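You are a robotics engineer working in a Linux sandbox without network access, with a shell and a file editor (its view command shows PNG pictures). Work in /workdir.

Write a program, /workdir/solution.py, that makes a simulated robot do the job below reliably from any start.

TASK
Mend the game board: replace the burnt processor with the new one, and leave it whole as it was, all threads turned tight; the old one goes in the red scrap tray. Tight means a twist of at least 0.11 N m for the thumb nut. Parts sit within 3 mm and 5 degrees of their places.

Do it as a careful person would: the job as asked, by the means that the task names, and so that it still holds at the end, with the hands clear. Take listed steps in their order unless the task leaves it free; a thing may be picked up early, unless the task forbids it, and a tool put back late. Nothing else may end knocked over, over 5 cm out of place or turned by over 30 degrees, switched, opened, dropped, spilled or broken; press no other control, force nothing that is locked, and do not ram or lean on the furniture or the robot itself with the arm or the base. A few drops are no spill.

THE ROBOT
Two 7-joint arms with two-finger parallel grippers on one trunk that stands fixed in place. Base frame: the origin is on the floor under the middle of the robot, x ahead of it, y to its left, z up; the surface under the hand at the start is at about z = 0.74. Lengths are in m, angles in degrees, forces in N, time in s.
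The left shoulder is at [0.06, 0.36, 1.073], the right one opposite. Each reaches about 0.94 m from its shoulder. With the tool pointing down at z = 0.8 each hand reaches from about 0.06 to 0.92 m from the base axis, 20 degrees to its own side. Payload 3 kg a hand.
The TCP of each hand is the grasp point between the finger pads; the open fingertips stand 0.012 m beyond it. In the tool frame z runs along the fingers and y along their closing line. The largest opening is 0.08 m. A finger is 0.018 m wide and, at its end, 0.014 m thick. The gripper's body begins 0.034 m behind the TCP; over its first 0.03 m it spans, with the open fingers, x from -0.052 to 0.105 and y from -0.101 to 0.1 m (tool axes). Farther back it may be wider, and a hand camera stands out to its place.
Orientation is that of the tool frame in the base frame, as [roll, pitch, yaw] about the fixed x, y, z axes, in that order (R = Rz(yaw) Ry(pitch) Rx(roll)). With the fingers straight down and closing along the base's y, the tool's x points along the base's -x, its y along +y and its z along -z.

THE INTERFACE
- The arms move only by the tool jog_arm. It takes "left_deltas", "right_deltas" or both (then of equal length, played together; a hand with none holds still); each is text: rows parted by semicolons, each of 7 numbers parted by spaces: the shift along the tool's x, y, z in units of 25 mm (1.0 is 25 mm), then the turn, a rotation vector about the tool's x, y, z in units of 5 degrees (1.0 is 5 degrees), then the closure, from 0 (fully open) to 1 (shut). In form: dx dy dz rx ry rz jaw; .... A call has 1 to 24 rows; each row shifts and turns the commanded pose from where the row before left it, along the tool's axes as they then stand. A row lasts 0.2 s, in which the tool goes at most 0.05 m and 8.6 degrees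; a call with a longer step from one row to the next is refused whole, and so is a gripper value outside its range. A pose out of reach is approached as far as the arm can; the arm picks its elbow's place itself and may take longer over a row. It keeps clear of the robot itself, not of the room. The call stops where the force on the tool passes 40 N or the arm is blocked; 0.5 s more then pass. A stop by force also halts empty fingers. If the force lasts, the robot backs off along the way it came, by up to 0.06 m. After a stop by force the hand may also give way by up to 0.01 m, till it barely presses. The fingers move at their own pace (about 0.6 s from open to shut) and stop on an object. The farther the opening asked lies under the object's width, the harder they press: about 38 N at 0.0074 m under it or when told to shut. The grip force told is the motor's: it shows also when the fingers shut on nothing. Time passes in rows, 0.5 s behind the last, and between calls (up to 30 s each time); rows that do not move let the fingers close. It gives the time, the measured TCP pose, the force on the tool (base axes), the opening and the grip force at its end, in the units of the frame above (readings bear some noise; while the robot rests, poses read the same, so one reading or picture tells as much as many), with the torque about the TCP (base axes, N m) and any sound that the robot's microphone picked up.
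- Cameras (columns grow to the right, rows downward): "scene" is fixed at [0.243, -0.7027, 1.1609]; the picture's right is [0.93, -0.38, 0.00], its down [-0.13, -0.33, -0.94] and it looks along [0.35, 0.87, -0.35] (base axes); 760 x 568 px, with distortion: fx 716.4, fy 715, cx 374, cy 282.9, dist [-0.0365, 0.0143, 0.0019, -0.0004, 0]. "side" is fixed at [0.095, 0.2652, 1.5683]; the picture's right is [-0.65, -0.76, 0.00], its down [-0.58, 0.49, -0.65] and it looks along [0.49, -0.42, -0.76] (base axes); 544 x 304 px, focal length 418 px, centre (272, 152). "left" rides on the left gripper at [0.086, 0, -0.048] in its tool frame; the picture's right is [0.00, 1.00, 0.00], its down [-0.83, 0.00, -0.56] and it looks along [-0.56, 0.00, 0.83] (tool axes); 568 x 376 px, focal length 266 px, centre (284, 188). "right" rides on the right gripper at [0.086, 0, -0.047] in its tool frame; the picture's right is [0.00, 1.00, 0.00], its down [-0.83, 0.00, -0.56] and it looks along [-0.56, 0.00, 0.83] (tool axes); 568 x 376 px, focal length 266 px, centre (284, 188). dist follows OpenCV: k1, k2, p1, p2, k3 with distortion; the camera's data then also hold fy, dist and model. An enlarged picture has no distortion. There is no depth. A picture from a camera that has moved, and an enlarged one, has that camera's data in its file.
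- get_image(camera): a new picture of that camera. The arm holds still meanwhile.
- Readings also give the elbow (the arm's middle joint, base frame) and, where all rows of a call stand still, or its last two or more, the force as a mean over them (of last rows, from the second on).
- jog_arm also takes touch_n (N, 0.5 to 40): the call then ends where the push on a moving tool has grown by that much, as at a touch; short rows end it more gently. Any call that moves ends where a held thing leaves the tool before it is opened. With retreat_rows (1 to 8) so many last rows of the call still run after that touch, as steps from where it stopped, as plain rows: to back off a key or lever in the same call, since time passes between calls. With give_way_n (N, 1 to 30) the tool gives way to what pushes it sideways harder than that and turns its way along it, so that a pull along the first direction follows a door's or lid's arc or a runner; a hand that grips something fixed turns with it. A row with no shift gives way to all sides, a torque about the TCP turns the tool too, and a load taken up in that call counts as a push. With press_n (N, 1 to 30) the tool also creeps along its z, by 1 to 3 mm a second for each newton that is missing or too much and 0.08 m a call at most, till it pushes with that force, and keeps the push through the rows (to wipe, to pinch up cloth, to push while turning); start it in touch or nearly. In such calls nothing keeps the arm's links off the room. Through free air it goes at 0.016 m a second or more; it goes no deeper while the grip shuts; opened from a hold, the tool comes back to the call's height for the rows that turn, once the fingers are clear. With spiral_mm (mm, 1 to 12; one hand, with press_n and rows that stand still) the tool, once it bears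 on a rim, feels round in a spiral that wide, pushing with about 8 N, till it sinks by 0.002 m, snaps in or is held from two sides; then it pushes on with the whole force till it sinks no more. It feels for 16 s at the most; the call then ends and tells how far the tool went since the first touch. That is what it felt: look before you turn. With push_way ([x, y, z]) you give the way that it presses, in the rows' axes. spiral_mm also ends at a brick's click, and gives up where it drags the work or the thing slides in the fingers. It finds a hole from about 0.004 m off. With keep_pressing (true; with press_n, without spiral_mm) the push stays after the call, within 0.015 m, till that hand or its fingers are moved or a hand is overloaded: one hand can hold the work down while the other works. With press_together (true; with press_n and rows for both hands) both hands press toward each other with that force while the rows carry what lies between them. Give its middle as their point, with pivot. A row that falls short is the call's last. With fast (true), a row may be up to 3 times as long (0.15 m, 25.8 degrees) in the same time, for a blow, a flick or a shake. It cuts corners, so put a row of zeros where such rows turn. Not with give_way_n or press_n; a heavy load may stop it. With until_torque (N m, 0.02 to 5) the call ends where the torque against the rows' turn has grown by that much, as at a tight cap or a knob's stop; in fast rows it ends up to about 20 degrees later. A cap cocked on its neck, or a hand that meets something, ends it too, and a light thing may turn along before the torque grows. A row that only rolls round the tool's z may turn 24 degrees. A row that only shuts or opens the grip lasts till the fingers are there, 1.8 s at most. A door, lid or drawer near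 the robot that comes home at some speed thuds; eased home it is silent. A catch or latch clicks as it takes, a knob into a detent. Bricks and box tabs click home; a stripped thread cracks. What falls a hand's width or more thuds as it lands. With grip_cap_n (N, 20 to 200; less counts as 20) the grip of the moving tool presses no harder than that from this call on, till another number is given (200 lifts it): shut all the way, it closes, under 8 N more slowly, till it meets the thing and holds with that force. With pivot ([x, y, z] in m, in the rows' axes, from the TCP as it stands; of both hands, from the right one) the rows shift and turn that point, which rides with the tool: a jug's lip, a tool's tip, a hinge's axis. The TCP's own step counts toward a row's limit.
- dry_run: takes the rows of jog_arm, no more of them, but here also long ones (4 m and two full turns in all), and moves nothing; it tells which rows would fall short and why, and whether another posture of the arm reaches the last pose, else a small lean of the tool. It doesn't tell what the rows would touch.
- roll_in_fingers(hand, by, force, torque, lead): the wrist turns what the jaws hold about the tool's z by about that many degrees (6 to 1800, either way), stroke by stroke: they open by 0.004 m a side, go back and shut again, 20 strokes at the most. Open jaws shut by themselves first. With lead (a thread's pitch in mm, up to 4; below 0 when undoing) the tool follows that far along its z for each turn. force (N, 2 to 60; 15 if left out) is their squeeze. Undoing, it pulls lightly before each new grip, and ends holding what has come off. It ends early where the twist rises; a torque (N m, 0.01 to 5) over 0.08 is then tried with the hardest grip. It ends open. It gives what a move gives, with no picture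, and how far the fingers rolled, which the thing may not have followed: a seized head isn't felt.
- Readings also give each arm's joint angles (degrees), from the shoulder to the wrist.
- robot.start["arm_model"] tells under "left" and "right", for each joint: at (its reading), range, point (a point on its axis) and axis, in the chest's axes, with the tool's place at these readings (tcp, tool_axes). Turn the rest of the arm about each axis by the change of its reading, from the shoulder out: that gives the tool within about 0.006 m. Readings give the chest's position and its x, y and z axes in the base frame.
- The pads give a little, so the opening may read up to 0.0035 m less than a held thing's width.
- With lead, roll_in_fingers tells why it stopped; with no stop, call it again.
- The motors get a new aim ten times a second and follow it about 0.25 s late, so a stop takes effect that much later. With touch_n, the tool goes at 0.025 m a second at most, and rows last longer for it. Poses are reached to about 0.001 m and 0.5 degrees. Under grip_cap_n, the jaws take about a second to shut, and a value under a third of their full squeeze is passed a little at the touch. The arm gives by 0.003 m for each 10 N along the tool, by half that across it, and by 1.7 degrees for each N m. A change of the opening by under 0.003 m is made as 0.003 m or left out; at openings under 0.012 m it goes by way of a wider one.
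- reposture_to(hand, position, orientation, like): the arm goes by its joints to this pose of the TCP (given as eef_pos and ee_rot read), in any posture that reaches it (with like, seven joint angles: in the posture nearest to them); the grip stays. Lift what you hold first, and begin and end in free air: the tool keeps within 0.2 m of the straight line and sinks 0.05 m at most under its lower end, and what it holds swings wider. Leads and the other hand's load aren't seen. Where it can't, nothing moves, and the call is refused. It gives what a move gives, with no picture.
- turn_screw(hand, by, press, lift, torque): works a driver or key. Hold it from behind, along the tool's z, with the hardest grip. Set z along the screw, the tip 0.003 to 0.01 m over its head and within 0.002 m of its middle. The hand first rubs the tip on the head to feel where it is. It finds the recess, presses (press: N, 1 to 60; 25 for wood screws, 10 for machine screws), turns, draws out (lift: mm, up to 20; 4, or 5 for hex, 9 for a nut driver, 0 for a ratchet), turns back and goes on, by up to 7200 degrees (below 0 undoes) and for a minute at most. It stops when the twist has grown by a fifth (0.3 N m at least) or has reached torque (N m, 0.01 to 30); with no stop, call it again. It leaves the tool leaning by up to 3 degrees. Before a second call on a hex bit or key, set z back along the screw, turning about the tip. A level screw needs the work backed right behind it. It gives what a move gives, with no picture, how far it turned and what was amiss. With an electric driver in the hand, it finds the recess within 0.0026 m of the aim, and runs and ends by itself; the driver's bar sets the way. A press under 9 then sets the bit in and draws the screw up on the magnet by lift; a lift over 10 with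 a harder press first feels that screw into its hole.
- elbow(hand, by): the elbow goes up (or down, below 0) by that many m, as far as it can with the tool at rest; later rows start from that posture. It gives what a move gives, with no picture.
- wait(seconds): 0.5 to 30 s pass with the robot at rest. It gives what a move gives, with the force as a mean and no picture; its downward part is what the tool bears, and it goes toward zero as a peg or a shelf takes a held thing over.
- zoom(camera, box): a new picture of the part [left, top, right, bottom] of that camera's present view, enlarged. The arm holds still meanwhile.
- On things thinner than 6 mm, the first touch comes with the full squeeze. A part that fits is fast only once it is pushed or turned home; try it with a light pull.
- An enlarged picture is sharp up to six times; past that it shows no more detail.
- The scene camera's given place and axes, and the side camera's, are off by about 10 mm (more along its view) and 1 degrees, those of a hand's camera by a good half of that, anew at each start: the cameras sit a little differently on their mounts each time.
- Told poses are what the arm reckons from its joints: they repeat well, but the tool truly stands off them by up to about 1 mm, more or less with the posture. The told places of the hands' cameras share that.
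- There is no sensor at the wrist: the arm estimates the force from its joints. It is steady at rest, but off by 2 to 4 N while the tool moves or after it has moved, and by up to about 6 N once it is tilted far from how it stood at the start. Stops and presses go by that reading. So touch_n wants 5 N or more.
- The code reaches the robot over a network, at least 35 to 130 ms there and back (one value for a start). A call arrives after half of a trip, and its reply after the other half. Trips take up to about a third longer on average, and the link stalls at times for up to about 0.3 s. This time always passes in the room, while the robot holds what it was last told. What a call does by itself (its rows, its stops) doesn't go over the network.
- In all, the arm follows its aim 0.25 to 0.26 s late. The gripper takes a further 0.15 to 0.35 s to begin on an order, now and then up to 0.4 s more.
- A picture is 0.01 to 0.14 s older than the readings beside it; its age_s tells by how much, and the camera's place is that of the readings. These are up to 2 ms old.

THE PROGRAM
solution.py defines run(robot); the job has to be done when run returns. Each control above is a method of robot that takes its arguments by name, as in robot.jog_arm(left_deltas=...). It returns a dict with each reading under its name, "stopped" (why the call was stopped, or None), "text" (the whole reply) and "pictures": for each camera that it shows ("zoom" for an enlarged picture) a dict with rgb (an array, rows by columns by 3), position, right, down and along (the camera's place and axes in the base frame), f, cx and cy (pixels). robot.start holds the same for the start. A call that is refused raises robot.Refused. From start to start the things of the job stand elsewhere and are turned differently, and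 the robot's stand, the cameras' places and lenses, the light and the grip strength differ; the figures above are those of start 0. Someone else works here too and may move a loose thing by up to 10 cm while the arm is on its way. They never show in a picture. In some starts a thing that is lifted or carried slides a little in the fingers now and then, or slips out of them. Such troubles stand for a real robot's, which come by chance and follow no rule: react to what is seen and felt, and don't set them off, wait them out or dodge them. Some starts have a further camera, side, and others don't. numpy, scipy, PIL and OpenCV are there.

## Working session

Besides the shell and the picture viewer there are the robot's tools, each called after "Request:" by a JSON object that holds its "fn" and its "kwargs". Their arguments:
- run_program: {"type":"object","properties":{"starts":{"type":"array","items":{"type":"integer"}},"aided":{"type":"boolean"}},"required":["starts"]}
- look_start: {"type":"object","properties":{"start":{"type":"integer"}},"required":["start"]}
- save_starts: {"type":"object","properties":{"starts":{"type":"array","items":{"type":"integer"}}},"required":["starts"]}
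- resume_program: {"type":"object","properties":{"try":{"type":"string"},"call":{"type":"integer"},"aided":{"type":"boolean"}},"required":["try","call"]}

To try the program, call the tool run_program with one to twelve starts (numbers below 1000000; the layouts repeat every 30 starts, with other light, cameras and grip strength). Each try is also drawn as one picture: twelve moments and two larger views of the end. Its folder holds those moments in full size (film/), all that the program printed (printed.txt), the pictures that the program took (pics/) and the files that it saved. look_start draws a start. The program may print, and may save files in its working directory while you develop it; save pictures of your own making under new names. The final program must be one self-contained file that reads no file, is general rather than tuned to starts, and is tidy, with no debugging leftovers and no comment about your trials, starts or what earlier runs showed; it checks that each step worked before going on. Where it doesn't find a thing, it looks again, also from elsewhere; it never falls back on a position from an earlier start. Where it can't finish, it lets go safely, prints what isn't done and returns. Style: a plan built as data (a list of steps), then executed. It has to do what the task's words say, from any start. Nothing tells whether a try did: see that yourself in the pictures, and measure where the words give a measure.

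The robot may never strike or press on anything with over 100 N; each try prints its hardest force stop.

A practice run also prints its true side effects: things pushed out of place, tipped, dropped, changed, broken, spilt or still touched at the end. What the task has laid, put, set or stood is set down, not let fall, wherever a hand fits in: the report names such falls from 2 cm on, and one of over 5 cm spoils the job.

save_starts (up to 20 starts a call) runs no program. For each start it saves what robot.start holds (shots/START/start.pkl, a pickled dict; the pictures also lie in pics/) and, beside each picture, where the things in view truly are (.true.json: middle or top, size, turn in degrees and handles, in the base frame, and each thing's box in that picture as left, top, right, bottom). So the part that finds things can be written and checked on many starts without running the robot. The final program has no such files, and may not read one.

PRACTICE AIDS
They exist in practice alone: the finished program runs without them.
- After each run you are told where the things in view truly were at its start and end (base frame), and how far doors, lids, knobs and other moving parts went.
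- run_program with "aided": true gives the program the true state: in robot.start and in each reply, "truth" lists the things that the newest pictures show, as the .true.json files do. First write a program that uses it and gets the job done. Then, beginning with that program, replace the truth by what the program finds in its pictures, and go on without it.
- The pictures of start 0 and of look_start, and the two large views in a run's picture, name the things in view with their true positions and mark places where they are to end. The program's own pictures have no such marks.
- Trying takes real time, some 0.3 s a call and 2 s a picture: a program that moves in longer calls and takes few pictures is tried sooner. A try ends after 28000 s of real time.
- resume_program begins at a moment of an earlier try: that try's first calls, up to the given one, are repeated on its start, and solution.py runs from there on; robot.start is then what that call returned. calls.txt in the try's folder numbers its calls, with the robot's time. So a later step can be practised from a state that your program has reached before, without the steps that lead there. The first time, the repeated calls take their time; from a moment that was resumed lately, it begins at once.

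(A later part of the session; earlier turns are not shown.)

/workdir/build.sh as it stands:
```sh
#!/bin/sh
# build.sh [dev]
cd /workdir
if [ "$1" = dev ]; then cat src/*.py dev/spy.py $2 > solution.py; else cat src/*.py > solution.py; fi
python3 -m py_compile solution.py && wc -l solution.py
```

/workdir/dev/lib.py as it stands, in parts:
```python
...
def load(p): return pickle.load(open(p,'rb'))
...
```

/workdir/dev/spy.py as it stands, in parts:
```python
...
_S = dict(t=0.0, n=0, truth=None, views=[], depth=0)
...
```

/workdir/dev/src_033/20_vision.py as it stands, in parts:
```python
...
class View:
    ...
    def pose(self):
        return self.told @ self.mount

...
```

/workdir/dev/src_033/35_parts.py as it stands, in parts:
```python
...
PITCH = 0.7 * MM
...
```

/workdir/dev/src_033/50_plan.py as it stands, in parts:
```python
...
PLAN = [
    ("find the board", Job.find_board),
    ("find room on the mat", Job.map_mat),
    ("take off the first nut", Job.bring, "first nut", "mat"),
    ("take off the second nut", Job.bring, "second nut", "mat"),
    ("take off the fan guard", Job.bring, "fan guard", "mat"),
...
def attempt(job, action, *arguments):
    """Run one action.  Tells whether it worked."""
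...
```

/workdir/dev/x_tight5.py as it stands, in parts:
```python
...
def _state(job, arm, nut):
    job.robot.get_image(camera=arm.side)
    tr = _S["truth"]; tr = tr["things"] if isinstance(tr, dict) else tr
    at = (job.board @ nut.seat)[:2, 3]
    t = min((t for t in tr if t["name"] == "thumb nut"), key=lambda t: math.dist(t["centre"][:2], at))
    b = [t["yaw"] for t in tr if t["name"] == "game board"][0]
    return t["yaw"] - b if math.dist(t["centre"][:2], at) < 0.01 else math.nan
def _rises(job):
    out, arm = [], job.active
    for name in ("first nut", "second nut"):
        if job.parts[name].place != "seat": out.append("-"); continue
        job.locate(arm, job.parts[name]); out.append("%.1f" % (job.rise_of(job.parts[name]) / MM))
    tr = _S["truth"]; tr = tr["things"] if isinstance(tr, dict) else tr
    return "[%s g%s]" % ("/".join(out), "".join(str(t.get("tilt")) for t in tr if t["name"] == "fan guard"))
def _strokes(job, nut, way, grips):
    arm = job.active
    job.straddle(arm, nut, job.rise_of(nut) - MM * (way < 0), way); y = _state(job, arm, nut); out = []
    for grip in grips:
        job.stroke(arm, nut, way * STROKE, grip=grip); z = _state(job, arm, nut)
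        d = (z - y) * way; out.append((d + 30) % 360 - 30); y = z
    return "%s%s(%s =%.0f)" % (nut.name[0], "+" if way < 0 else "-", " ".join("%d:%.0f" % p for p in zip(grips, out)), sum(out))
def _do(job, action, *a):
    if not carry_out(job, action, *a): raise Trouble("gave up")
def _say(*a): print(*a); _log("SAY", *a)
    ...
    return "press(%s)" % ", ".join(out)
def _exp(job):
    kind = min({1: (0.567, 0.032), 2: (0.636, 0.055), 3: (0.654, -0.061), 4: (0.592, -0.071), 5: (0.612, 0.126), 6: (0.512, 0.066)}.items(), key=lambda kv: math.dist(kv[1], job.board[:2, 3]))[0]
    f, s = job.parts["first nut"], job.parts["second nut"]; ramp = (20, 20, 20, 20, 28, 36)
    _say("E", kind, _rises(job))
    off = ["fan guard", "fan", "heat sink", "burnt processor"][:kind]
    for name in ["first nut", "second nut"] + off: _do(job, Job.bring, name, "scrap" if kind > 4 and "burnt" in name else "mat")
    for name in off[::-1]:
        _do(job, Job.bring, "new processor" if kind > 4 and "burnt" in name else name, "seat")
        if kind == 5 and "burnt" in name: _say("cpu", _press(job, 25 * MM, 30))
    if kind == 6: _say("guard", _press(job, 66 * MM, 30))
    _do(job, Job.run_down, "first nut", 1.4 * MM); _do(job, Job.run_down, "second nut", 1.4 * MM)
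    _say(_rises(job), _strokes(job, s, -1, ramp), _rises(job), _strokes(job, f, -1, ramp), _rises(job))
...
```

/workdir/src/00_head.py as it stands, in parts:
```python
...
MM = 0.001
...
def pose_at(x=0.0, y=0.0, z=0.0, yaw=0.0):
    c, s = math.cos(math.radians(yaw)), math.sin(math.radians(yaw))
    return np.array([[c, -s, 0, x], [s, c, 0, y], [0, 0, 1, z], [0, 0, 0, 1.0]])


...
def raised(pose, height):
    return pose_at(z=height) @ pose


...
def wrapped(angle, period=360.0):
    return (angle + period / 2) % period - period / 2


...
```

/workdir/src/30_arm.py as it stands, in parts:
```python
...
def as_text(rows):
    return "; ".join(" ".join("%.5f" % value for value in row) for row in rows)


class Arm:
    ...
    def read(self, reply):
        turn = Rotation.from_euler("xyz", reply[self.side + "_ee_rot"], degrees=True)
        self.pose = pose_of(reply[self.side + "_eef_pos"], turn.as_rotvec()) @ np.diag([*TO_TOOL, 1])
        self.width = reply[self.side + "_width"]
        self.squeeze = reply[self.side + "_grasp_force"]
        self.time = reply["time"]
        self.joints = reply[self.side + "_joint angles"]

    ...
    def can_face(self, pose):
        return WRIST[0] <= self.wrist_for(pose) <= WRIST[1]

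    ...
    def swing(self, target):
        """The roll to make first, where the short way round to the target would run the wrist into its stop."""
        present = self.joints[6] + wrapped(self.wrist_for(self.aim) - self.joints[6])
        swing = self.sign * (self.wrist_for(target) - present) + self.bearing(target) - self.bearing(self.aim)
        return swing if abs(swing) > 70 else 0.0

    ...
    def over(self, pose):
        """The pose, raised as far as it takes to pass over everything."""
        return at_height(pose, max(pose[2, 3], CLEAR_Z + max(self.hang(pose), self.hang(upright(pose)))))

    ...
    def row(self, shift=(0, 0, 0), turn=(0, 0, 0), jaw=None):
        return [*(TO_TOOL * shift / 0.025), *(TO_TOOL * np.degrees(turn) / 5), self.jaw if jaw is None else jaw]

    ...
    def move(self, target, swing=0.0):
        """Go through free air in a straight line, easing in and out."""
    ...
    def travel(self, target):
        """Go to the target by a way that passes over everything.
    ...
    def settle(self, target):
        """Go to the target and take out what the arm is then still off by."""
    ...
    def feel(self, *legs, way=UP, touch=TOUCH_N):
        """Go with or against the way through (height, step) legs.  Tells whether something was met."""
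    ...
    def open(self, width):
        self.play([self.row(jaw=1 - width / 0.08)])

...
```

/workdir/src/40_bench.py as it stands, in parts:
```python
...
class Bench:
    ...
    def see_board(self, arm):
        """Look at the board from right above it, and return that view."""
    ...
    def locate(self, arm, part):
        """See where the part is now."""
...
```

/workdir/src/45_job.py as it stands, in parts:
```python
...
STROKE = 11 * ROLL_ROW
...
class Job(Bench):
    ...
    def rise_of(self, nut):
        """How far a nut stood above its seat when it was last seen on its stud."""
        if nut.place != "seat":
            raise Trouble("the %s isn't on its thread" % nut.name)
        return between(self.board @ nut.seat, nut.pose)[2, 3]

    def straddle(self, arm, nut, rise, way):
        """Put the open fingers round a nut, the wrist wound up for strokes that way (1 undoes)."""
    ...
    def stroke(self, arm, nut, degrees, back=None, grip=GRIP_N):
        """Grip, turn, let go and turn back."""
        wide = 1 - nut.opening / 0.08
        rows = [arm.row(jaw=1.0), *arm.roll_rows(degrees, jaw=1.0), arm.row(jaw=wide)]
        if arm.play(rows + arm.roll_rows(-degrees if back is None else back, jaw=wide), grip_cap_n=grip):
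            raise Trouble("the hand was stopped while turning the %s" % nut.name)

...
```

```bash
cd /workdir; python3 - <<'E'
import json,glob
for n in range(30):
    for cam in ("scene","left","right"):
        t=json.load(open(f"shots/{n}/pics/000_{cam}.true.json"))
        t=t["things"] if isinstance(t,dict) else t
        g=[x for x in t if x["name"]=="fan guard"]
        if g: print(n,g[0]["centre"],g[0]["yaw"],end=" | "); break
print()
t=json.load(open("shots/0/pics/000_scene.true.json"))
print(json.dumps(t)[:3000])
E
grep -h "text:" runs/036_start246/log.txt | cut -c1-400 | head
```

```text
0 [0.486, 0.003, 0.803] -90.0 | 1 [0.507, -0.048, 0.803] -122.0 | 2 [0.506, 0.129, 0.803] -56.0 | 3 [0.693, 0.094, 0.803] -108.0 | 4 [0.567, 0.032, 0.803] -124.0 | 5 [0.665, 0.038, 0.803] -93.0 | 6 [0.636, 0.055, 0.803] -98.0 | 7 [0.589, 0.092, 0.803] -81.0 | 8 [0.645, -0.064, 0.803] -102.0 | 9 [0.722, 0.041, 0.803] -95.0 | 10 [0.513, 0.066, 0.803] -144.0 | 11 [0.526, -0.076, 0.803] -105.0 | 12 [0.644, 0.007, 0.803] -86.0 | 13 [0.57, 0.012, 0.803] -111.0 | 14 [0.554, 0.035, 0.803] -121.0 | 15 [0.725, 0.104, 0.803] -79.0 | 16 [0.544, 0.136, 0.803] -53.0 | 17 [0.611, -0.033, 0.803] -136.0 | 18 [0.593, 0.056, 0.803] -49.0 | 19 [0.653, -0.061, 0.803] -68.0 | 20 [0.699, -0.079, 0.803] -132.0 | 21 [0.458, -0.135, 0.803] -93.0 | 22 [0.592, -0.071, 0.803] -101.0 | 23 [0.663, 0.124, 0.803] -93.0 | 24 [0.659, -0.089, 0.803] -109.0 | 25 [0.471, -0.112, 0.803] -32.0 | 26 [0.609, 0.103, 0.803] -90.0 | 27 [0.644, 0.123, 0.803] -41.0 | 28 [0.612, 0.126, 0.803] -73.0 | 29 [0.559, 0.011, 0.803] -74.0 | 
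{"time_s": 0.0, "things": [{"name": "game board", "centre": [0.487, -0.017, 0.776], "size": [0.23, 0.15, 0.073], "yaw": -90.0, "tilt": 0, "foot_top_z": [0.74, 0.813], "box": [249, 333, 442, 463]}, {"name": "heat sink", "centre": [0.487, 0.003, 0.775], "size": [0.05, 0.05, 0.02], "yaw": -90.0, "tilt": 0, "foot_top_z": [0.765, 0.785], "box": [304, 352, 359, 383]}, {"name": "cooling fan", "centre": [0.486, 0.003, 0.792], "size": [0.05, 0.05, 0.015], "yaw": -90.0, "tilt": 0, "foot_top_z": [0.785, 0.8], "box": [304, 334, 359, 366]}, {"name": "fan guard", "centre": [0.486, 0.003, 0.803], "size": [0.05, 0.05, 0.006], "yaw": -90.0, "tilt": 0, "foot_top_z": [0.8, 0.806], "box": [304, 325, 359, 354]}, {"name": "new processor", "centre": [0.6, -0.254, 0.756], "size": [0.03, 0.03, 0.008], "yaw": -66.0, "tilt": 0, "foot_top_z": [0.752, 0.76], "box": [517, 467, 563, 498]}, {"name": "thumb nut", "centre": [0.466, 0.023, 0.811], "size": [0.017, 0.017, 0.011], "yaw": -90.0, "tilt": 0, "foot_top_z": [0.806, 0.817], "box": [302, 321, 317, 334]}, {"name": "thumb nut", "centre": [0.507, -0.017, 0.811], "size": [0.017, 0.017, 0.011], "yaw": -90.0, "tilt": 0, "foot_top_z": [0.806, 0.817], "box": [347, 329, 362, 344]}, {"name": "burnt processor", "centre": [0.487, 0.003, 0.761], "size": [0.03, 0.03, 0.008], "yaw": -90.0, "tilt": 0, "foot_top_z": [0.757, 0.765], "box": [327, 378, 345, 383]}, {"name": "game scrap", "top": [0.587, 0.248, 0.744], "size": [0.094, 0.09], "yaw": -109.0}, {"name": "red scrap tray", "centre": [0.587, 0.248, 0.755], "size": [0.1, 0.096, 0.03], "yaw": -109.0, "tilt": 0, "foot_top_z": [0.74, 0.77], "box": [308, 273, 375, 314]}, {"name": "pink spares tray", "centre": [0.6, -0.254, 0.755], "size": [0.1, 0.096, 0.03], "yaw": -66.0, "tilt": 0, "foot_top_z": [0.74, 0.77], "box":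 [464, 433, 614, 549]}, {"name": "game board leaflet", "centre": [0.824, -0.029, 0.873], "size": [0.42, 0.193, 0.265], "yaw": -78.0, "tilt": 0, "foot_top_z": [0.74, 1.005], "box": [426, 133, 766, 457]}, {"name": "yellow cloth", "centre": [0.639, 0.487, 0.756], "corners": [[0.549, 0.512, 0.744], [0.675, 0.347, 0.745], [0.758, 0.468, 0.759], [0.604, 0.589, 0.754]], "top_z": 0.785, "own_corners": [[0.615, 0.555, 0.741], [0.564, 0.472, 0.741], [0.694, 0.367, 0.741], [0.734, 0.545, 0.741]], "lies_open": 0.34, "box": [273, 218, 394, 270]}, {"name": "orange t-shirt", "centre": [0.649, -0.53, 0.77], "corners": [[0.555, -0.435, 0.755], [0.638, -0.636, 0.753], [0.761, -0.566, 0.746], [0.649, -0.43, 0.749]], "top_z": 0.828, "own_corners": [[0.571, -0.509, 0.742], [0.638, -0.559, 0.745], [0.636, -0.615, 0.741], [0.593, -0.441, 0.741]], "lies_open": 0.18, "neck": [0.746, -0.555, 0.749]}]}
 136.9   75         text: fingers rolled: -310.0 | strokes: 2 | stopped: it has come off its thread and is still held
 245.2  125         text: fingers rolled: -310.0 | strokes: 2 | stopped: it has come off its thread and is still held
 399.6  209     text: fingers rolled: 1190.0 | strokes: 7
 468.2  210     text: fingers rolled: 763.0 | strokes: 7 | stopped: the twist at the wrist rose to the torque asked for
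 581.1  254     text: fingers rolled: 1190.0 | strokes: 7
 642.8  255     text: fingers rolled: 900.0 | strokes: 6
 678.3  256     text: fingers rolled: 223.0 | strokes: 4 | stopped: the twist at the wrist rose to the torque asked for
```

```bash
cd /workdir; python3 - <<'E'
src=open("dev/x_tight5.py").read()
head=src[:src.index("def _exp(job):")]
head=head.replace("def _strokes(job, nut, way, grips):","def _strokes(job, nut, way, grips, degrees=STROKE):").replace("job.stroke(arm, nut, way * STROKE, grip=grip)","job.stroke(arm, nut, way * degrees, grip=grip)")
body='''
def _weak(job, nut, forces=(2, 5, 9, 14, 20, 28, 40), way=1):
    arm = job.active
    job.straddle(arm, nut, job.rise_of(nut), way); y = _state(job, arm, nut); out = []; start = arm.aim
    for force in forces:
        r = job.robot.roll_in_fingers(hand=arm.side, by=-40 * way, force=force); arm.read(r); arm.aim = arm.pose
        arm.open(nut.opening); arm.move(start, arm.swing(start))
        z = _state(job, arm, nut); out.append("%d:%.0f" % (force, wrapped(z - y) * way)); d = wrapped(z - y) * way; y = z
        if d > 20: break
    return "%s weak(%s)" % (nut.name[0], " ".join(out))
def _to(job, nut, target):
    job.locate(job.active, nut); angle = (job.rise_of(nut) - target) / PITCH * 360; n = math.ceil(abs(angle) / STROKE)
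    return _strokes(job, nut, -1 if angle > 0 else 1, (20,) * n, abs(angle) / n)
def _corner(job):
    arm = job.active; job.see_board(arm); out = []
    for x, y in ((0, 0), (21, 21), (-21, -21)):
        place = raised(job.board @ pose_at(x * MM, y * MM), 78 * MM); place = place if arm.can_face(place) else place @ pose_at(yaw=180)
        arm.jaw = 1.0; arm.travel(raised(place, 12 * MM)); arm.settle(raised(place, 3 * MM)); zs = []
        for n in (4, 12):
            r = job.robot.jog_arm(**{arm.side + "_deltas": as_text([arm.row()] * 10)}, press_n=n); arm.read(r); arm.aim = arm.pose
            job.robot.get_image(camera=arm.side); tr = _S["truth"]; tr = tr["things"] if isinstance(tr, dict) else tr
            zs.append("%.1f/g%s" % ((arm.pose[2, 3] - place[2, 3]) / MM, "".join(str(t.get("tilt")) for t in tr if t["name"] == "fan guard")))
        out.append(" ".join(zs)); arm.feel((arm.over(arm.pose)[2, 3], 4 * MM), touch=30)
    arm.open(0.04)
    return "corner(%s)" % ", ".join(out)
def _exp(job):
    places = [(0.567, 0.032), (0.636, 0.055), (0.654, -0.061), (0.592, -0.071), (0.612, 0.126), (0.512, 0.066), (0.486, 0.003), (0.665, 0.038), (0.589, 0.092), (0.526, -0.076), (0.644, 0.007), (0.611, -0.033)]
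    kind = 1 + min(range(12), key=lambda k: math.dist(places[k], job.board[:2, 3]))
    f, s = job.parts["first nut"], job.parts["second nut"]; ramp = (20, 20, 20, 20, 28, 36); soft = (20,) * 5
    _say("K", kind, _rises(job)); f0, s0 = job.rise_of(f), job.rise_of(s)
    def off(nut):
        _say(_strokes(job, nut, 1, (70, 70))); _do(job, Job.bring, nut.name, "mat")
    def on(nut): _do(job, Job.run_down, nut.name, 1.4 * MM)
    if kind == 11:
        _say("factory", _weak(job, f), _strokes(job, f, 1, (28,)), "loose", _weak(job, f), _strokes(job, f, -1, (20, 20, 20)), "20N", _weak(job, f),
             _strokes(job, f, -1, (20, 36)), "36N", _weak(job, f), _rises(job))
    names = ["fan guard", "fan", "heat sink"]
    for name in ["first nut", "second nut"]: _do(job, Job.bring, name, "mat")
    if kind == 12: _say("factory", _corner(job))
    if kind in (7, 11):
        _do(job, Job.bring, "fan guard", "mat")
        if kind == 11: _do(job, Job.bring, "fan guard", "seat"); return _say("guard back", _corner(job))
    else:
        for name in names: _do(job, Job.bring, name, "mat")
        _do(job, Job.bring, "burnt processor", "mat" if kind == 9 else "scrap")
        for name in ["new processor"] + names[::-1][:2 if kind == 8 else 3]: _do(job, Job.bring, name, "seat")
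    if kind == 12: _say("new", _corner(job))
    if kind != 10: on(f)
    on(s); _say(_rises(job))
    if kind in (1, 2):
        _say(_strokes(job, s, -1, ramp), _rises(job), _strokes(job, f, -1, ramp), _rises(job)); off(f); _say("f off", _rises(job))
        if kind == 1: _say(_weak(job, s), _to(job, s, 1 * MM), _rises(job), _strokes(job, s, -1, (20,) * 3), _rises(job))
        else: _say(_strokes(job, s, -1, (20, 28, 36), 90), _rises(job), _weak(job, s), _rises(job))
    elif kind == 3:
        _say(_strokes(job, s, -1, soft), _rises(job), _strokes(job, f, -1, ramp), _rises(job)); off(s); on(s)
        _say("again", _rises(job), _strokes(job, s, -1, ramp), _rises(job))
    elif kind == 4:
        _say(_to(job, s, s0 - 0.15 * MM), _rises(job), _strokes(job, f, -1, ramp), _rises(job), _strokes(job, s, -1, ramp[2:]), _rises(job))
    elif kind == 5:
        _say(_to(job, s, s0 + 0.35 * MM), _to(job, f, f0 + 0.35 * MM), _rises(job))
        for _ in range(6): _say(_strokes(job, s, -1, (20,), 70), _strokes(job, f, -1, (20,), 70), _rises(job))
        _say(_strokes(job, s, -1, ramp[3:]), _strokes(job, f, -1, ramp[3:]), _rises(job))
    elif kind == 6:
        _say(_strokes(job, s, -1, soft), _rises(job), _strokes(job, s, 1, (50,) * 4), _rises(job), _strokes(job, f, -1, ramp), _rises(job), _strokes(job, s, -1, ramp), _rises(job))
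    elif kind in (7, 8):
        _say(_strokes(job, s, -1, (20,) * 4), _rises(job), _strokes(job, f, -1, (20,) * 4), _rises(job))
    elif kind == 10:
        _say(_to(job, s, s0 - 0.5 * MM), _rises(job)); off(s); on(f); on(s)
        _say(_rises(job), _strokes(job, s, -1, ramp), _rises(job), _strokes(job, f, -1, ramp), _rises(job))
    else:
        _say(_strokes(job, s, -1, ramp), _rises(job), _strokes(job, f, -1, ramp), _rises(job))
PLAN[2:] = [("exp", lambda job: attempt(job, _exp)), PLAN[-1]]
'''
open("dev/x_tight6.py","w").write(head+body)
E
./build.sh dev dev/x_tight6.py
```

```text
1961 solution.py
```

Request:
{"fn": "run_program", "kwargs": {"starts": [244,246,259,112,118,190,0,5,7,11,12,17], "aided": true}}

```text
start 244: the program ran to its end; ended at 1022 s after 630 calls; force stops 0; side effects: none; picture: runs/038_start244/film.png
truly, at the start (base frame, m): game board middle [0.556, 0.015, 0.776], turned -124.0 degrees; heat sink middle [0.567, 0.032, 0.775], turned -124.0 degrees; cooling fan middle [0.567, 0.032, 0.792], turned -124.0 degrees; fan guard middle [0.567, 0.032, 0.803], turned -124.0 degrees; new processor middle [0.598, -0.192, 0.756], turned -90.0 degrees; thumb nut middle [0.562, 0.06, 0.811], turned -124.0 degrees; thumb nut middle [0.572, 0.004, 0.811], turned -124.0 degrees; burnt processor middle [0.567, 0.032, 0.761], turned -124.0 degrees; game scrap top [0.605, 0.272, 0.744], turned -118.0 degrees; pink spares tray middle [0.598, -0.192, 0.755], turned -90.0 degrees; red scrap tray middle [0.605, 0.272, 0.755], turned -118.0 degrees; orange t-shirt middle [0.648, -0.48, 0.77], its own corners (two of the hem, then the upper outer ends) [[0.571, -0.46, 0.742], [0.638, -0.509, 0.745], [0.636, -0.566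, 0.741], [0.593, -0.391, 0.741]], the middle of its top edge [0.746, -0.505, 0.749], 18% lying open; yellow cloth middle [0.64, 0.536, 0.756], its own corners [[0.615, 0.605, 0.741], [0.564, 0.522, 0.741], [0.694, 0.417, 0.741], [0.734, 0.595, 0.741]], 34% lying open
truly, at the end (base frame, m): game board middle [0.555, 0.014, 0.776], turned -125.0 degrees; heat sink middle [0.567, 0.031, 0.775], turned -125.0 degrees; cooling fan middle [0.567, 0.03, 0.792], turned -125.0 degrees; fan guard middle [0.567, 0.03, 0.803], turned -125.0 degrees; new processor middle [0.566, 0.031, 0.761], turned -125.0 degrees; thumb nut middle [0.428, 0.111, 0.745], turned -137.0 degrees; thumb nut middle [0.571, 0.003, 0.811], turned -65.0 degrees; burnt processor middle [0.608, 0.272, 0.748], turned -121.0 degrees; game scrap top [0.605, 0.272, 0.744], turned -118.0 degrees; orange t-shirt middle [0.648, -0.48, 0.77], its own corners (two of the hem, then the upper outer ends) [[0.571, -0.46, 0.742], [0.638, -0.509, 0.745], [0.636, -0.566, 0.741], [0.593, -0.391, 0.741]], the middle of its top edge [0.746, -0.505, 0.749], 18% lying open; yellow cloth middle [0.64, 0.536, 0.756], its own corners [[0.615, 0.605, 0.741], [0.564, 0.522, 0.741], [0.694, 0.417, 0.741], [0.734, 0.595, 0.741]], 34% lying open; teal handheld middle [0.57, 0.71, 0.749], turned 0.0 degrees; red scrap tray middle [0.605, 0.272, 0.755], turned -118.0 degrees; brown mailer right inner wall middle [0.426, 0.769, 0.741], turned to 0.0 degrees (shut 90.0, open 0.0); brown mailer right wall top middle [0.426, 0.802, 0.741], turned to 0.0 degrees (shut 90.0, open 0.0); pink spares tray middle [0.598, -0.192, 0.755], turned -90.0 degrees
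truly, parts that move: brown mailer right inner wall turns from 90 (shut) to 0 (open) degrees: 0 at the start, 0 to 0 on the way, 0 at the end; brown mailer right wall top turns from 90 (shut) to 0 (open) degrees: 0 at the start, 0 to 0 on the way, 0 at the end; brown mailer right back ear turns from 90 (shut) to 0 (open) degrees: 0 at the start, 0 to 0 on the way, 0 at the end
K 1 [-0.5/-0.1 g0]
  trouble: the grip missed the heat sink
[1.2/1.6 g0]
s+(20:270 20:270 20:270 20:265 28:24 36:19 =1118) [1.4/-0.5 g2] f+(20:270 20:263 20:231 20:110 28:-1 36:1 =874) [-0.4/-0.4 g0]
f-(70:264 70:260 =524)
f off [-/-0.5 g2]
s weak(2:28) s-(20:267 20:267 20:263 =797) [-/1.0 g0] s+(20:249 20:270 20:267 =786) [-/-0.5 g1]
The board is mended.
sim time 1022, calls 630

start 246: the program ran to its end; ended at 1112 s after 656 calls; force stops 0; side effects: none; picture: runs/038_start246/film.png
truly, at the start (base frame, m): game board middle [0.634, 0.035, 0.776], turned -98.0 degrees; heat sink middle [0.636, 0.055, 0.775], turned -98.0 degrees; cooling fan middle [0.636, 0.055, 0.792], turned -98.0 degrees; fan guard middle [0.636, 0.055, 0.803], turned -98.0 degrees; new processor middle [0.602, -0.282, 0.756], turned -95.0 degrees; thumb nut middle [0.619, 0.077, 0.811], turned -98.0 degrees; thumb nut middle [0.653, 0.032, 0.811], turned -98.0 degrees; game scrap top [0.612, 0.268, 0.744], turned -102.0 degrees; pink spares tray middle [0.602, -0.282, 0.755], turned -95.0 degrees; red scrap tray middle [0.612, 0.268, 0.755], turned -102.0 degrees; game board leaflet middle [0.892, -0.012, 0.873], turned -76.0 degrees; yellow cloth middle [0.639, 0.487, 0.756], its own corners [[0.615, 0.555, 0.741], [0.564, 0.472, 0.741], [0.694, 0.367, 0.741], [0.734, 0.545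, 0.741]], 34% lying open; orange t-shirt middle [0.649, -0.53, 0.77], its own corners (two of the hem, then the upper outer ends) [[0.571, -0.509, 0.742], [0.638, -0.559, 0.745], [0.636, -0.615, 0.741], [0.593, -0.441, 0.741]], the middle of its top edge [0.746, -0.555, 0.749], 18% lying open
truly, at the end (base frame, m): game board middle [0.632, 0.034, 0.776], turned -98.0 degrees; heat sink middle [0.635, 0.054, 0.775], turned -98.0 degrees; cooling fan middle [0.635, 0.053, 0.792], turned -98.0 degrees; fan guard middle [0.635, 0.053, 0.803], turned -98.0 degrees; new processor middle [0.635, 0.054, 0.761], turned -98.0 degrees; thumb nut middle [0.476, 0.033, 0.745], turned -166.0 degrees; thumb nut middle [0.652, 0.031, 0.811], turned 155.0 degrees; burnt processor middle [0.615, 0.268, 0.748], turned -103.0 degrees; game scrap top [0.612, 0.268, 0.744], turned -102.0 degrees; orange t-shirt middle [0.649, -0.53, 0.77], its own corners (two of the hem, then the upper outer ends) [[0.571, -0.509, 0.742], [0.638, -0.559, 0.745], [0.636, -0.615, 0.741], [0.593, -0.441, 0.741]], the middle of its top edge [0.746, -0.555, 0.749], 18% lying open; yellow cloth middle [0.639, 0.487, 0.756], its own corners [[0.615, 0.555, 0.741], [0.564, 0.472, 0.741], [0.694, 0.367, 0.741], [0.734, 0.545, 0.741]], 34% lying open; teal handheld middle [0.57, 0.66, 0.749], turned 0.0 degrees; pink spares tray middle [0.602, -0.282, 0.755], turned -95.0 degrees; red scrap tray middle [0.612, 0.268, 0.755], turned -102.0 degrees; brown mailer right inner wall middle [0.426, 0.72, 0.741], turned to 0.0 degrees (shut 90.0, open 0.0); brown mailer right wall top middle [0.426, 0.752, 0.741], turned to 0.0 degrees (shut 90.0, open 0.0)
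truly, parts that move: brown mailer right inner wall turns from 90 (shut) to 0 (open) degrees: 0 at the start, 0 to 0 on the way, 0 at the end; brown mailer right wall top turns from 90 (shut) to 0 (open) degrees: 0 at the start, 0 to 0 on the way, 0 at the end; brown mailer right back ear turns from 90 (shut) to 0 (open) degrees: 0 at the start, 0 to 0 on the way, 0 at the end; brown mailer right lid wing turns from 90 (shut) to 0 (open) degrees: 0 at the start, 0 to 0 on the way, 0 at the end
K 2 [0.1/0.0 g0]
  trouble: the new processor slipped out of the hand
[1.7/1.7 g0]
s+(20:271 20:269 20:271 20:235 28:32 36:18 =1096) [1.8/-0.4 g2] f+(20:270 20:268 20:242 20:93 28:0 36:0 =873) [0.1/-0.2 g0]
f-(70:263 70:262 =525)
f off [-/-0.4 g2]
s+(20:1 28:6 36:7 =14) [-/-0.3 g1] s weak(2:6 5:9 9:11 14:5 20:33) [-/-0.2 g1]
The board is mended.
sim time 1112, calls 656

start 259: the program ran to its end; ended at 1125 s after 686 calls; force stops 0; side effects: none; picture: runs/038_start259/film.png
truly, at the start (base frame, m): game board middle [0.661, -0.08, 0.776], turned -68.0 degrees; heat sink middle [0.654, -0.061, 0.775], turned -68.0 degrees; cooling fan middle [0.653, -0.061, 0.792], turned -68.0 degrees; fan guard middle [0.653, -0.061, 0.803], turned -68.0 degrees; new processor middle [0.744, -0.309, 0.756], turned -84.0 degrees; thumb nut middle [0.628, -0.05, 0.811], turned -68.0 degrees; thumb nut middle [0.68, -0.073, 0.811], turned -68.0 degrees; burnt processor middle [0.654, -0.061, 0.761], turned -68.0 degrees; game scrap top [0.771, 0.215, 0.744], turned -81.0 degrees; pink spares tray middle [0.744, -0.309, 0.755], turned -84.0 degrees; red scrap tray middle [0.771, 0.215, 0.755], turned -81.0 degrees
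truly, at the end (base frame, m): game board middle [0.661, -0.08, 0.776], turned -69.0 degrees; heat sink middle [0.654, -0.062, 0.775], turned -69.0 degrees; cooling fan middle [0.654, -0.06, 0.792], turned -69.0 degrees; fan guard middle [0.653, -0.061, 0.802], turned -69.0 degrees; new processor middle [0.653, -0.061, 0.761], turned -69.0 degrees; thumb nut middle [0.628, -0.05, 0.811], turned 77.0 degrees; thumb nut middle [0.679, -0.072, 0.811], turned 48.0 degrees; burnt processor middle [0.773, 0.213, 0.748], turned -78.0 degrees; game scrap top [0.771, 0.215, 0.744], turned -81.0 degrees; teal handheld middle [0.72, 0.61, 0.749], turned 0.0 degrees; orange t-shirt middle [0.799, -0.58, 0.77], its own corners (two of the hem, then the upper outer ends) [[0.721, -0.559, 0.742], [0.788, -0.609, 0.745], [0.786, -0.665, 0.741], [0.743, -0.491, 0.741]], the middle of its top edge [0.896, -0.605, 0.749], 18% lying open; yellow cloth middle [0.789, 0.437, 0.756], its own corners [[0.765, 0.505, 0.741], [0.714, 0.422, 0.741], [0.844, 0.317, 0.741], [0.884, 0.495, 0.741]], 34% lying open; pink spares tray middle [0.744, -0.309, 0.755], turned -84.0 degrees; red scrap tray middle [0.771, 0.215, 0.755], turned -81.0 degrees
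truly, parts that move: brown mailer right inner wall turns from 90 (shut) to 0 (open) degrees: 0 at the start, 0 to 0 on the way, 0 at the end
K 3 [0.1/0.1 g0]
[1.1/1.1 g0]
s+(20:271 20:271 20:157 20:9 20:4 =712) [1.1/-0.2 g1] f+(20:269 20:218 20:0 20:0 28:0 36:0 =487) [0.1/-0.2 g0]
s-(70:250 70:269 =519)
again [0.2/1.0 g0] s+(20:270 20:269 20:124 20:4 28:5 36:20 =692) [0.2/-0.3 g0]
The board is mended.
sim time 1125, calls 686

start 112: the program ran to its end; ended at 871 s after 546 calls; force stops 0; side effects: none; picture: runs/038_start112/film.png
truly, at the start (base frame, m): game board middle [0.588, -0.091, 0.776], turned -101.0 degrees; heat sink middle [0.592, -0.071, 0.775], turned -101.0 degrees; cooling fan middle [0.592, -0.071, 0.792], turned -101.0 degrees; fan guard middle [0.592, -0.071, 0.803], turned -101.0 degrees; new processor middle [0.604, -0.29, 0.756], turned -87.0 degrees; thumb nut middle [0.577, -0.048, 0.811], turned -101.0 degrees; thumb nut middle [0.608, -0.095, 0.811], turned -101.0 degrees; burnt processor middle [0.592, -0.071, 0.761], turned -101.0 degrees; game scrap top [0.594, 0.192, 0.744], turned -74.0 degrees; pink spares tray middle [0.604, -0.29, 0.755], turned -87.0 degrees; red scrap tray middle [0.594, 0.192, 0.755], turned -74.0 degrees; orange t-shirt middle [0.649, -0.58, 0.77], its own corners (two of the hem, then the upper outer ends) [[0.571, -0.559, 0.742], [0.638, -0.609, 0.745], [0.636, -0.665, 0.741], [0.593, -0.491, 0.741]], the middle of its top edge [0.746, -0.605, 0.749], 18% lying open; large orange button middle [0.898, -0.35, 1.309], turned -90.0 degrees; large green button middle [0.898, -0.294, 1.309], turned -90.0 degrees; yellow cloth middle [0.639, 0.437, 0.756], its own corners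 [[0.615, 0.505, 0.741], [0.564, 0.422, 0.741], [0.694, 0.317, 0.741], [0.734, 0.495, 0.741]], 34% lying open; game board leaflet middle [0.868, -0.164, 0.873], turned -82.0 degrees
truly, at the end (base frame, m): game board middle [0.588, -0.091, 0.776], turned -102.0 degrees; heat sink middle [0.592, -0.072, 0.774], turned -102.0 degrees; cooling fan middle [0.593, -0.071, 0.792], turned -102.0 degrees; fan guard middle [0.592, -0.071, 0.802], turned -102.0 degrees; new processor middle [0.592, -0.071, 0.761], turned -102.0 degrees; thumb nut middle [0.577, -0.047, 0.811], turned -119.0 degrees; thumb nut middle [0.608, -0.095, 0.811], turned -44.0 degrees; burnt processor middle [0.597, 0.193, 0.748], turned -78.0 degrees; game scrap top [0.594, 0.192, 0.744], turned -74.0 degrees; orange t-shirt middle [0.649, -0.58, 0.77], its own corners (two of the hem, then the upper outer ends) [[0.571, -0.559, 0.742], [0.638, -0.609, 0.745], [0.636, -0.665, 0.741], [0.593, -0.491, 0.741]], the middle of its top edge [0.746, -0.605, 0.749], 18% lying open; yellow cloth middle [0.639, 0.437, 0.756], its own corners [[0.615, 0.505, 0.741], [0.564, 0.422, 0.741], [0.694, 0.317, 0.741], [0.734, 0.495, 0.741]], 34% lying open; teal handheld middle [0.57, 0.61, 0.749], turned 0.0 degrees; pink spares tray middle [0.604, -0.29, 0.755], turned -87.0 degrees; brown mailer right lid wing middle [0.597, 0.754, 0.741], turned to 0.0 degrees (shut 90.0, open 0.0); red scrap tray middle [0.594, 0.192, 0.755], turned -74.0 degrees; brown mailer lid middle [0.596, 0.86, 0.741], turned to -0.0 degrees (shut 90.0, open 0.0)
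truly, parts that move: brown mailer right inner wall turns from 90 (shut) to 0 (open) degrees: 0 at the start, 0 to 0 on the way, 0 at the end; brown mailer right back ear turns from 90 (shut) to 0 (open) degrees: 0 at the start, 0 to 0 on the way, 0 at the end; brown mailer right lid wing turns from 90 (shut) to 0 (open) degrees: 0 at the start, 0 to 0 on the way, 0 at the end; brown mailer right wall top turns from 90 (shut) to 0 (open) degrees: 0 at the start, 0 to 0 on the way, 0 at the end; brown mailer right outer wall turns from 90 (shut) to 0 (open) degrees: -0 at the start, -0 to -0 on the way, -0 at the end; brown mailer lid turns from 90 (shut) to 0 (open) degrees: -0 at the start, -0 to -0 on the way, -0 at the end
K 4 [0.4/0.1 g0]
[1.0/1.2 g0]
s+(20:207 20:188 20:200 =595) [0.9/-0.0 g1] f+(20:252 20:148 20:2 20:1 28:7 36:30 =440) [0.2/-0.1 g0] s+(20:60 20:4 28:4 36:35 =103) [0.2/-0.1 g0]
The board is mended.
sim time 871, calls 546

start 118: the program ran to its end; ended at 1059 s after 747 calls; force stops 0; side effects: none; picture: runs/038_start118/film.png
truly, at the start (base frame, m): game board middle [0.618, 0.107, 0.776], turned -73.0 degrees; heat sink middle [0.612, 0.126, 0.775], turned -73.0 degrees; cooling fan middle [0.612, 0.126, 0.792], turned -73.0 degrees; fan guard middle [0.612, 0.127, 0.803], turned -73.0 degrees; new processor middle [0.606, -0.267, 0.756], turned -114.0 degrees; thumb nut middle [0.587, 0.14, 0.811], turned -73.0 degrees; thumb nut middle [0.637, 0.113, 0.811], turned -73.0 degrees; burnt processor middle [0.612, 0.126, 0.761], turned -73.0 degrees; game scrap top [0.591, 0.356, 0.744], turned -85.0 degrees; red scrap tray middle [0.591, 0.356, 0.755], turned -85.0 degrees; pink spares tray middle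 [0.606, -0.267, 0.755], turned -114.0 degrees; yellow cloth middle [0.639, 0.537, 0.756], its own corners [[0.615, 0.605, 0.741], [0.564, 0.522, 0.741], [0.694, 0.417, 0.741], [0.734, 0.595, 0.741]], 34% lying open; game board leaflet middle [0.89, -0.077, 0.873], turned -104.0 degrees; orange t-shirt middle [0.649, -0.48, 0.77], its own corners (two of the hem, then the upper outer ends) [[0.571, -0.459, 0.742], [0.638, -0.509, 0.745], [0.636, -0.565, 0.741], [0.593, -0.391, 0.741]], the middle of its top edge [0.746, -0.505, 0.749], 18% lying open
truly, at the end (base frame, m): game board middle [0.616, 0.109, 0.776], turned -73.0 degrees; heat sink middle [0.61, 0.128, 0.774], turned -73.0 degrees; cooling fan middle [0.61, 0.128, 0.792], turned -73.0 degrees; fan guard middle [0.61, 0.127, 0.802], turned -73.0 degrees; new processor middle [0.61, 0.128, 0.761], turned -73.0 degrees; thumb nut middle [0.585, 0.142, 0.811], turned -140.0 degrees; thumb nut middle [0.635, 0.115, 0.811], turned 52.0 degrees; burnt processor middle [0.592, 0.357, 0.748], turned -84.0 degrees; game scrap top [0.591, 0.356, 0.744], turned -85.0 degrees; orange t-shirt middle [0.649, -0.48, 0.77], its own corners (two of the hem, then the upper outer ends) [[0.571, -0.459, 0.742], [0.638, -0.509, 0.745], [0.636, -0.565, 0.741], [0.593, -0.391, 0.741]], the middle of its top edge [0.746, -0.505, 0.749], 18% lying open; yellow cloth middle [0.639, 0.537, 0.756], its own corners [[0.615, 0.605, 0.741], [0.564, 0.522, 0.741], [0.694, 0.417, 0.741], [0.734, 0.595, 0.741]], 34% lying open; red scrap tray middle [0.591, 0.356, 0.755], turned -85.0 degrees; pink spares tray middle [0.606, -0.267, 0.755], turned -114.0 degrees
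truly, parts that move: brown mailer right inner wall turns from 90 (shut) to 0 (open) degrees: 0 at the start, 0 to 0 on the way, 0 at the end; brown mailer right wall top turns from 90 (shut) to 0 (open) degrees: 0 at the start, 0 to 0 on the way, 0 at the end
K 5 [0.2/-0.0 g0]
[1.6/1.8 g0]
s+(20:254 20:244 20:257 =755) f+(20:244 20:226 20:225 =695) [0.2/0.3 g1]
s+(20:71 =71) f+(20:55 =55) [0.0/0.1 g0]
s+(20:66 =66) f+(20:1 =1) [-0.2/-0.1 g0]
s+(20:52 =52) f+(20:1 =1) [0.0/-0.2 g0]
s+(20:51 =51) f+(20:0 =0) [0.0/-0.3 g0]
s+(20:23 =23) f+(20:0 =0) [-0.0/-0.2 g0]
s+(20:4 =4) f+(20:0 =0) [-0.0/-0.3 g0]
s+(20:7 28:11 36:26 =44) f+(20:1 28:1 36:6 =8) [0.0/-0.3 g0]
The board is mended.
sim time 1059, calls 747

start 190: the program ran to its end; ended at 954 s after 585 calls; force stops 0; side effects: none; picture: runs/038_start190/film.png
truly, at the start (base frame, m): game board middle [0.496, 0.055, 0.776], turned -144.0 degrees; heat sink middle [0.512, 0.066, 0.775], turned -144.0 degrees; cooling fan middle [0.512, 0.067, 0.792], turned -144.0 degrees; fan guard middle [0.513, 0.067, 0.803], turned -144.0 degrees; new processor middle [0.605, -0.261, 0.756], turned -77.0 degrees; thumb nut middle [0.517, 0.094, 0.811], turned -144.0 degrees; thumb nut middle [0.508, 0.038, 0.811], turned -144.0 degrees; burnt processor middle [0.512, 0.066, 0.761], turned -144.0 degrees; game scrap top [0.601, 0.296, 0.744], turned -89.0 degrees; pink spares tray middle [0.605, -0.261, 0.755], turned -77.0 degrees; red scrap tray middle [0.601, 0.296, 0.755], turned -89.0 degrees; orange t-shirt middle [0.649, -0.48, 0.77], its own corners (two of the hem, then the upper outer ends) [[0.571, -0.459, 0.742], [0.638, -0.509, 0.745], [0.636, -0.565, 0.741], [0.593, -0.391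, 0.741]], the middle of its top edge [0.746, -0.505, 0.749], 18% lying open; game board leaflet middle [0.875, 0.019, 0.873], turned -99.0 degrees
truly, at the end (base frame, m): game board middle [0.495, 0.055, 0.776], turned -144.0 degrees; heat sink middle [0.511, 0.067, 0.775], turned -144.0 degrees; cooling fan middle [0.512, 0.067, 0.792], turned -145.0 degrees; fan guard middle [0.512, 0.067, 0.802], turned -144.0 degrees; new processor middle [0.511, 0.067, 0.761], turned -145.0 degrees; thumb nut middle [0.516, 0.095, 0.811], turned -8.0 degrees; thumb nut middle [0.507, 0.039, 0.811], turned 96.0 degrees; burnt processor middle [0.604, 0.296, 0.748], turned -90.0 degrees; game scrap top [0.601, 0.296, 0.744], turned -89.0 degrees; orange t-shirt middle [0.649, -0.48, 0.77], its own corners (two of the hem, then the upper outer ends) [[0.571, -0.459, 0.742], [0.638, -0.509, 0.745], [0.636, -0.565, 0.741], [0.593, -0.391, 0.741]], the middle of its top edge [0.746, -0.505, 0.749], 18% lying open; yellow cloth middle [0.639, 0.537, 0.756], its own corners [[0.615, 0.605, 0.741], [0.564, 0.522, 0.741], [0.694, 0.417, 0.741], [0.734, 0.595, 0.741]], 34% lying open; teal handheld middle [0.57, 0.71, 0.749], turned 0.0 degrees; red scrap tray middle [0.601, 0.296, 0.755], turned -89.0 degrees; pink spares tray middle [0.605, -0.261, 0.755], turned -77.0 degrees; brown mailer right lid wing middle [0.597, 0.854, 0.741], turned to 0.0 degrees (shut 90.0, open 0.0)
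truly, parts that move: brown mailer right back ear turns from 90 (shut) to 0 (open) degrees: 0 at the start, 0 to 0 on the way, 0 at the end; brown mailer right lid wing turns from 90 (shut) to 0 (open) degrees: 0 at the start, 0 to 0 on the way, 0 at the end
K 6 [0.2/0.1 g0]
[1.8/1.7 g0]
s+(20:270 20:270 20:270 20:237 20:13 =1060) [1.8/-0.2 g1] s-(50:263 50:261 50:257 50:269 =1050) [1.9/1.8 g0] f+(20:270 20:270 20:270 20:213 28:15 36:32 =1070) [-0.2/1.7 g2] s+(20:261 20:263 20:231 20:105 28:1 36:0 =861) [-0.1/0.1 g0]
The board is mended.
sim time 954, calls 585

start 0: the program ran to its end; ended at 583 s after 328 calls; force stops 0; side effects: none; picture: runs/038_start0/film.png
truly, at the start (base frame, m): game board middle [0.487, -0.017, 0.776], turned -90.0 degrees; heat sink middle [0.487, 0.003, 0.775], turned -90.0 degrees; cooling fan middle [0.486, 0.003, 0.792], turned -90.0 degrees; fan guard middle [0.486, 0.003, 0.803], turned -90.0 degrees; new processor middle [0.6, -0.254, 0.756], turned -66.0 degrees; thumb nut middle [0.466, 0.023, 0.811], turned -90.0 degrees; thumb nut middle [0.507, -0.017, 0.811], turned -90.0 degrees; burnt processor middle [0.487, 0.003, 0.761], turned -90.0 degrees; game scrap top [0.587, 0.248, 0.744], turned -109.0 degrees; red scrap tray middle [0.587, 0.248, 0.755], turned -109.0 degrees; pink spares tray middle [0.6, -0.254, 0.755], turned -66.0 degrees; game board leaflet middle [0.824, -0.029, 0.873], turned -78.0 degrees; yellow cloth middle [0.639, 0.487, 0.756], its own corners [[0.615, 0.555, 0.741], [0.564, 0.472, 0.741], [0.694, 0.367, 0.741], [0.734, 0.545, 0.741]], 34% lying open; orange t-shirt middle [0.649, -0.53, 0.77], its own corners (two of the hem, then the upper outer ends) [[0.571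, -0.509, 0.742], [0.638, -0.559, 0.745], [0.636, -0.615, 0.741], [0.593, -0.441, 0.741]], the middle of its top edge [0.746, -0.555, 0.749], 18% lying open
truly, at the end (base frame, m): game board middle [0.484, -0.016, 0.776], turned -90.0 degrees; heat sink middle [0.485, 0.003, 0.775], turned -90.0 degrees; cooling fan middle [0.484, 0.003, 0.792], turned -89.0 degrees; fan guard middle [0.346, 0.082, 0.743], turned -90.0 degrees; new processor middle [0.6, -0.254, 0.756], turned -66.0 degrees; thumb nut middle [0.464, 0.023, 0.811], turned -169.0 degrees; thumb nut middle [0.504, -0.016, 0.811], turned 158.0 degrees; burnt processor middle [0.484, 0.003, 0.761], turned -90.0 degrees; game scrap top [0.587, 0.248, 0.744], turned -109.0 degrees; orange t-shirt middle [0.649, -0.53, 0.77], its own corners (two of the hem, then the upper outer ends) [[0.571, -0.509, 0.742], [0.638, -0.559, 0.745], [0.636, -0.615, 0.741], [0.593, -0.441, 0.741]], the middle of its top edge [0.746, -0.555, 0.749], 18% lying open; yellow cloth middle [0.639, 0.487, 0.756], its own corners [[0.615, 0.555, 0.741], [0.564, 0.472, 0.741], [0.694, 0.367, 0.741], [0.734, 0.545, 0.741]], 34% lying open; teal handheld middle [0.57, 0.66, 0.749], turned 0.0 degrees; brown mailer right inner wall middle [0.426, 0.72, 0.741], turned to 0.0 degrees (shut 90.0, open 0.0); pink spares tray middle [0.6, -0.254, 0.755], turned -66.0 degrees; red scrap tray middle [0.587, 0.248, 0.755], turned -109.0 degrees; brown mailer right wall top middle [0.426, 0.752, 0.741], turned to 0.0 degrees (shut 90.0, open 0.0)
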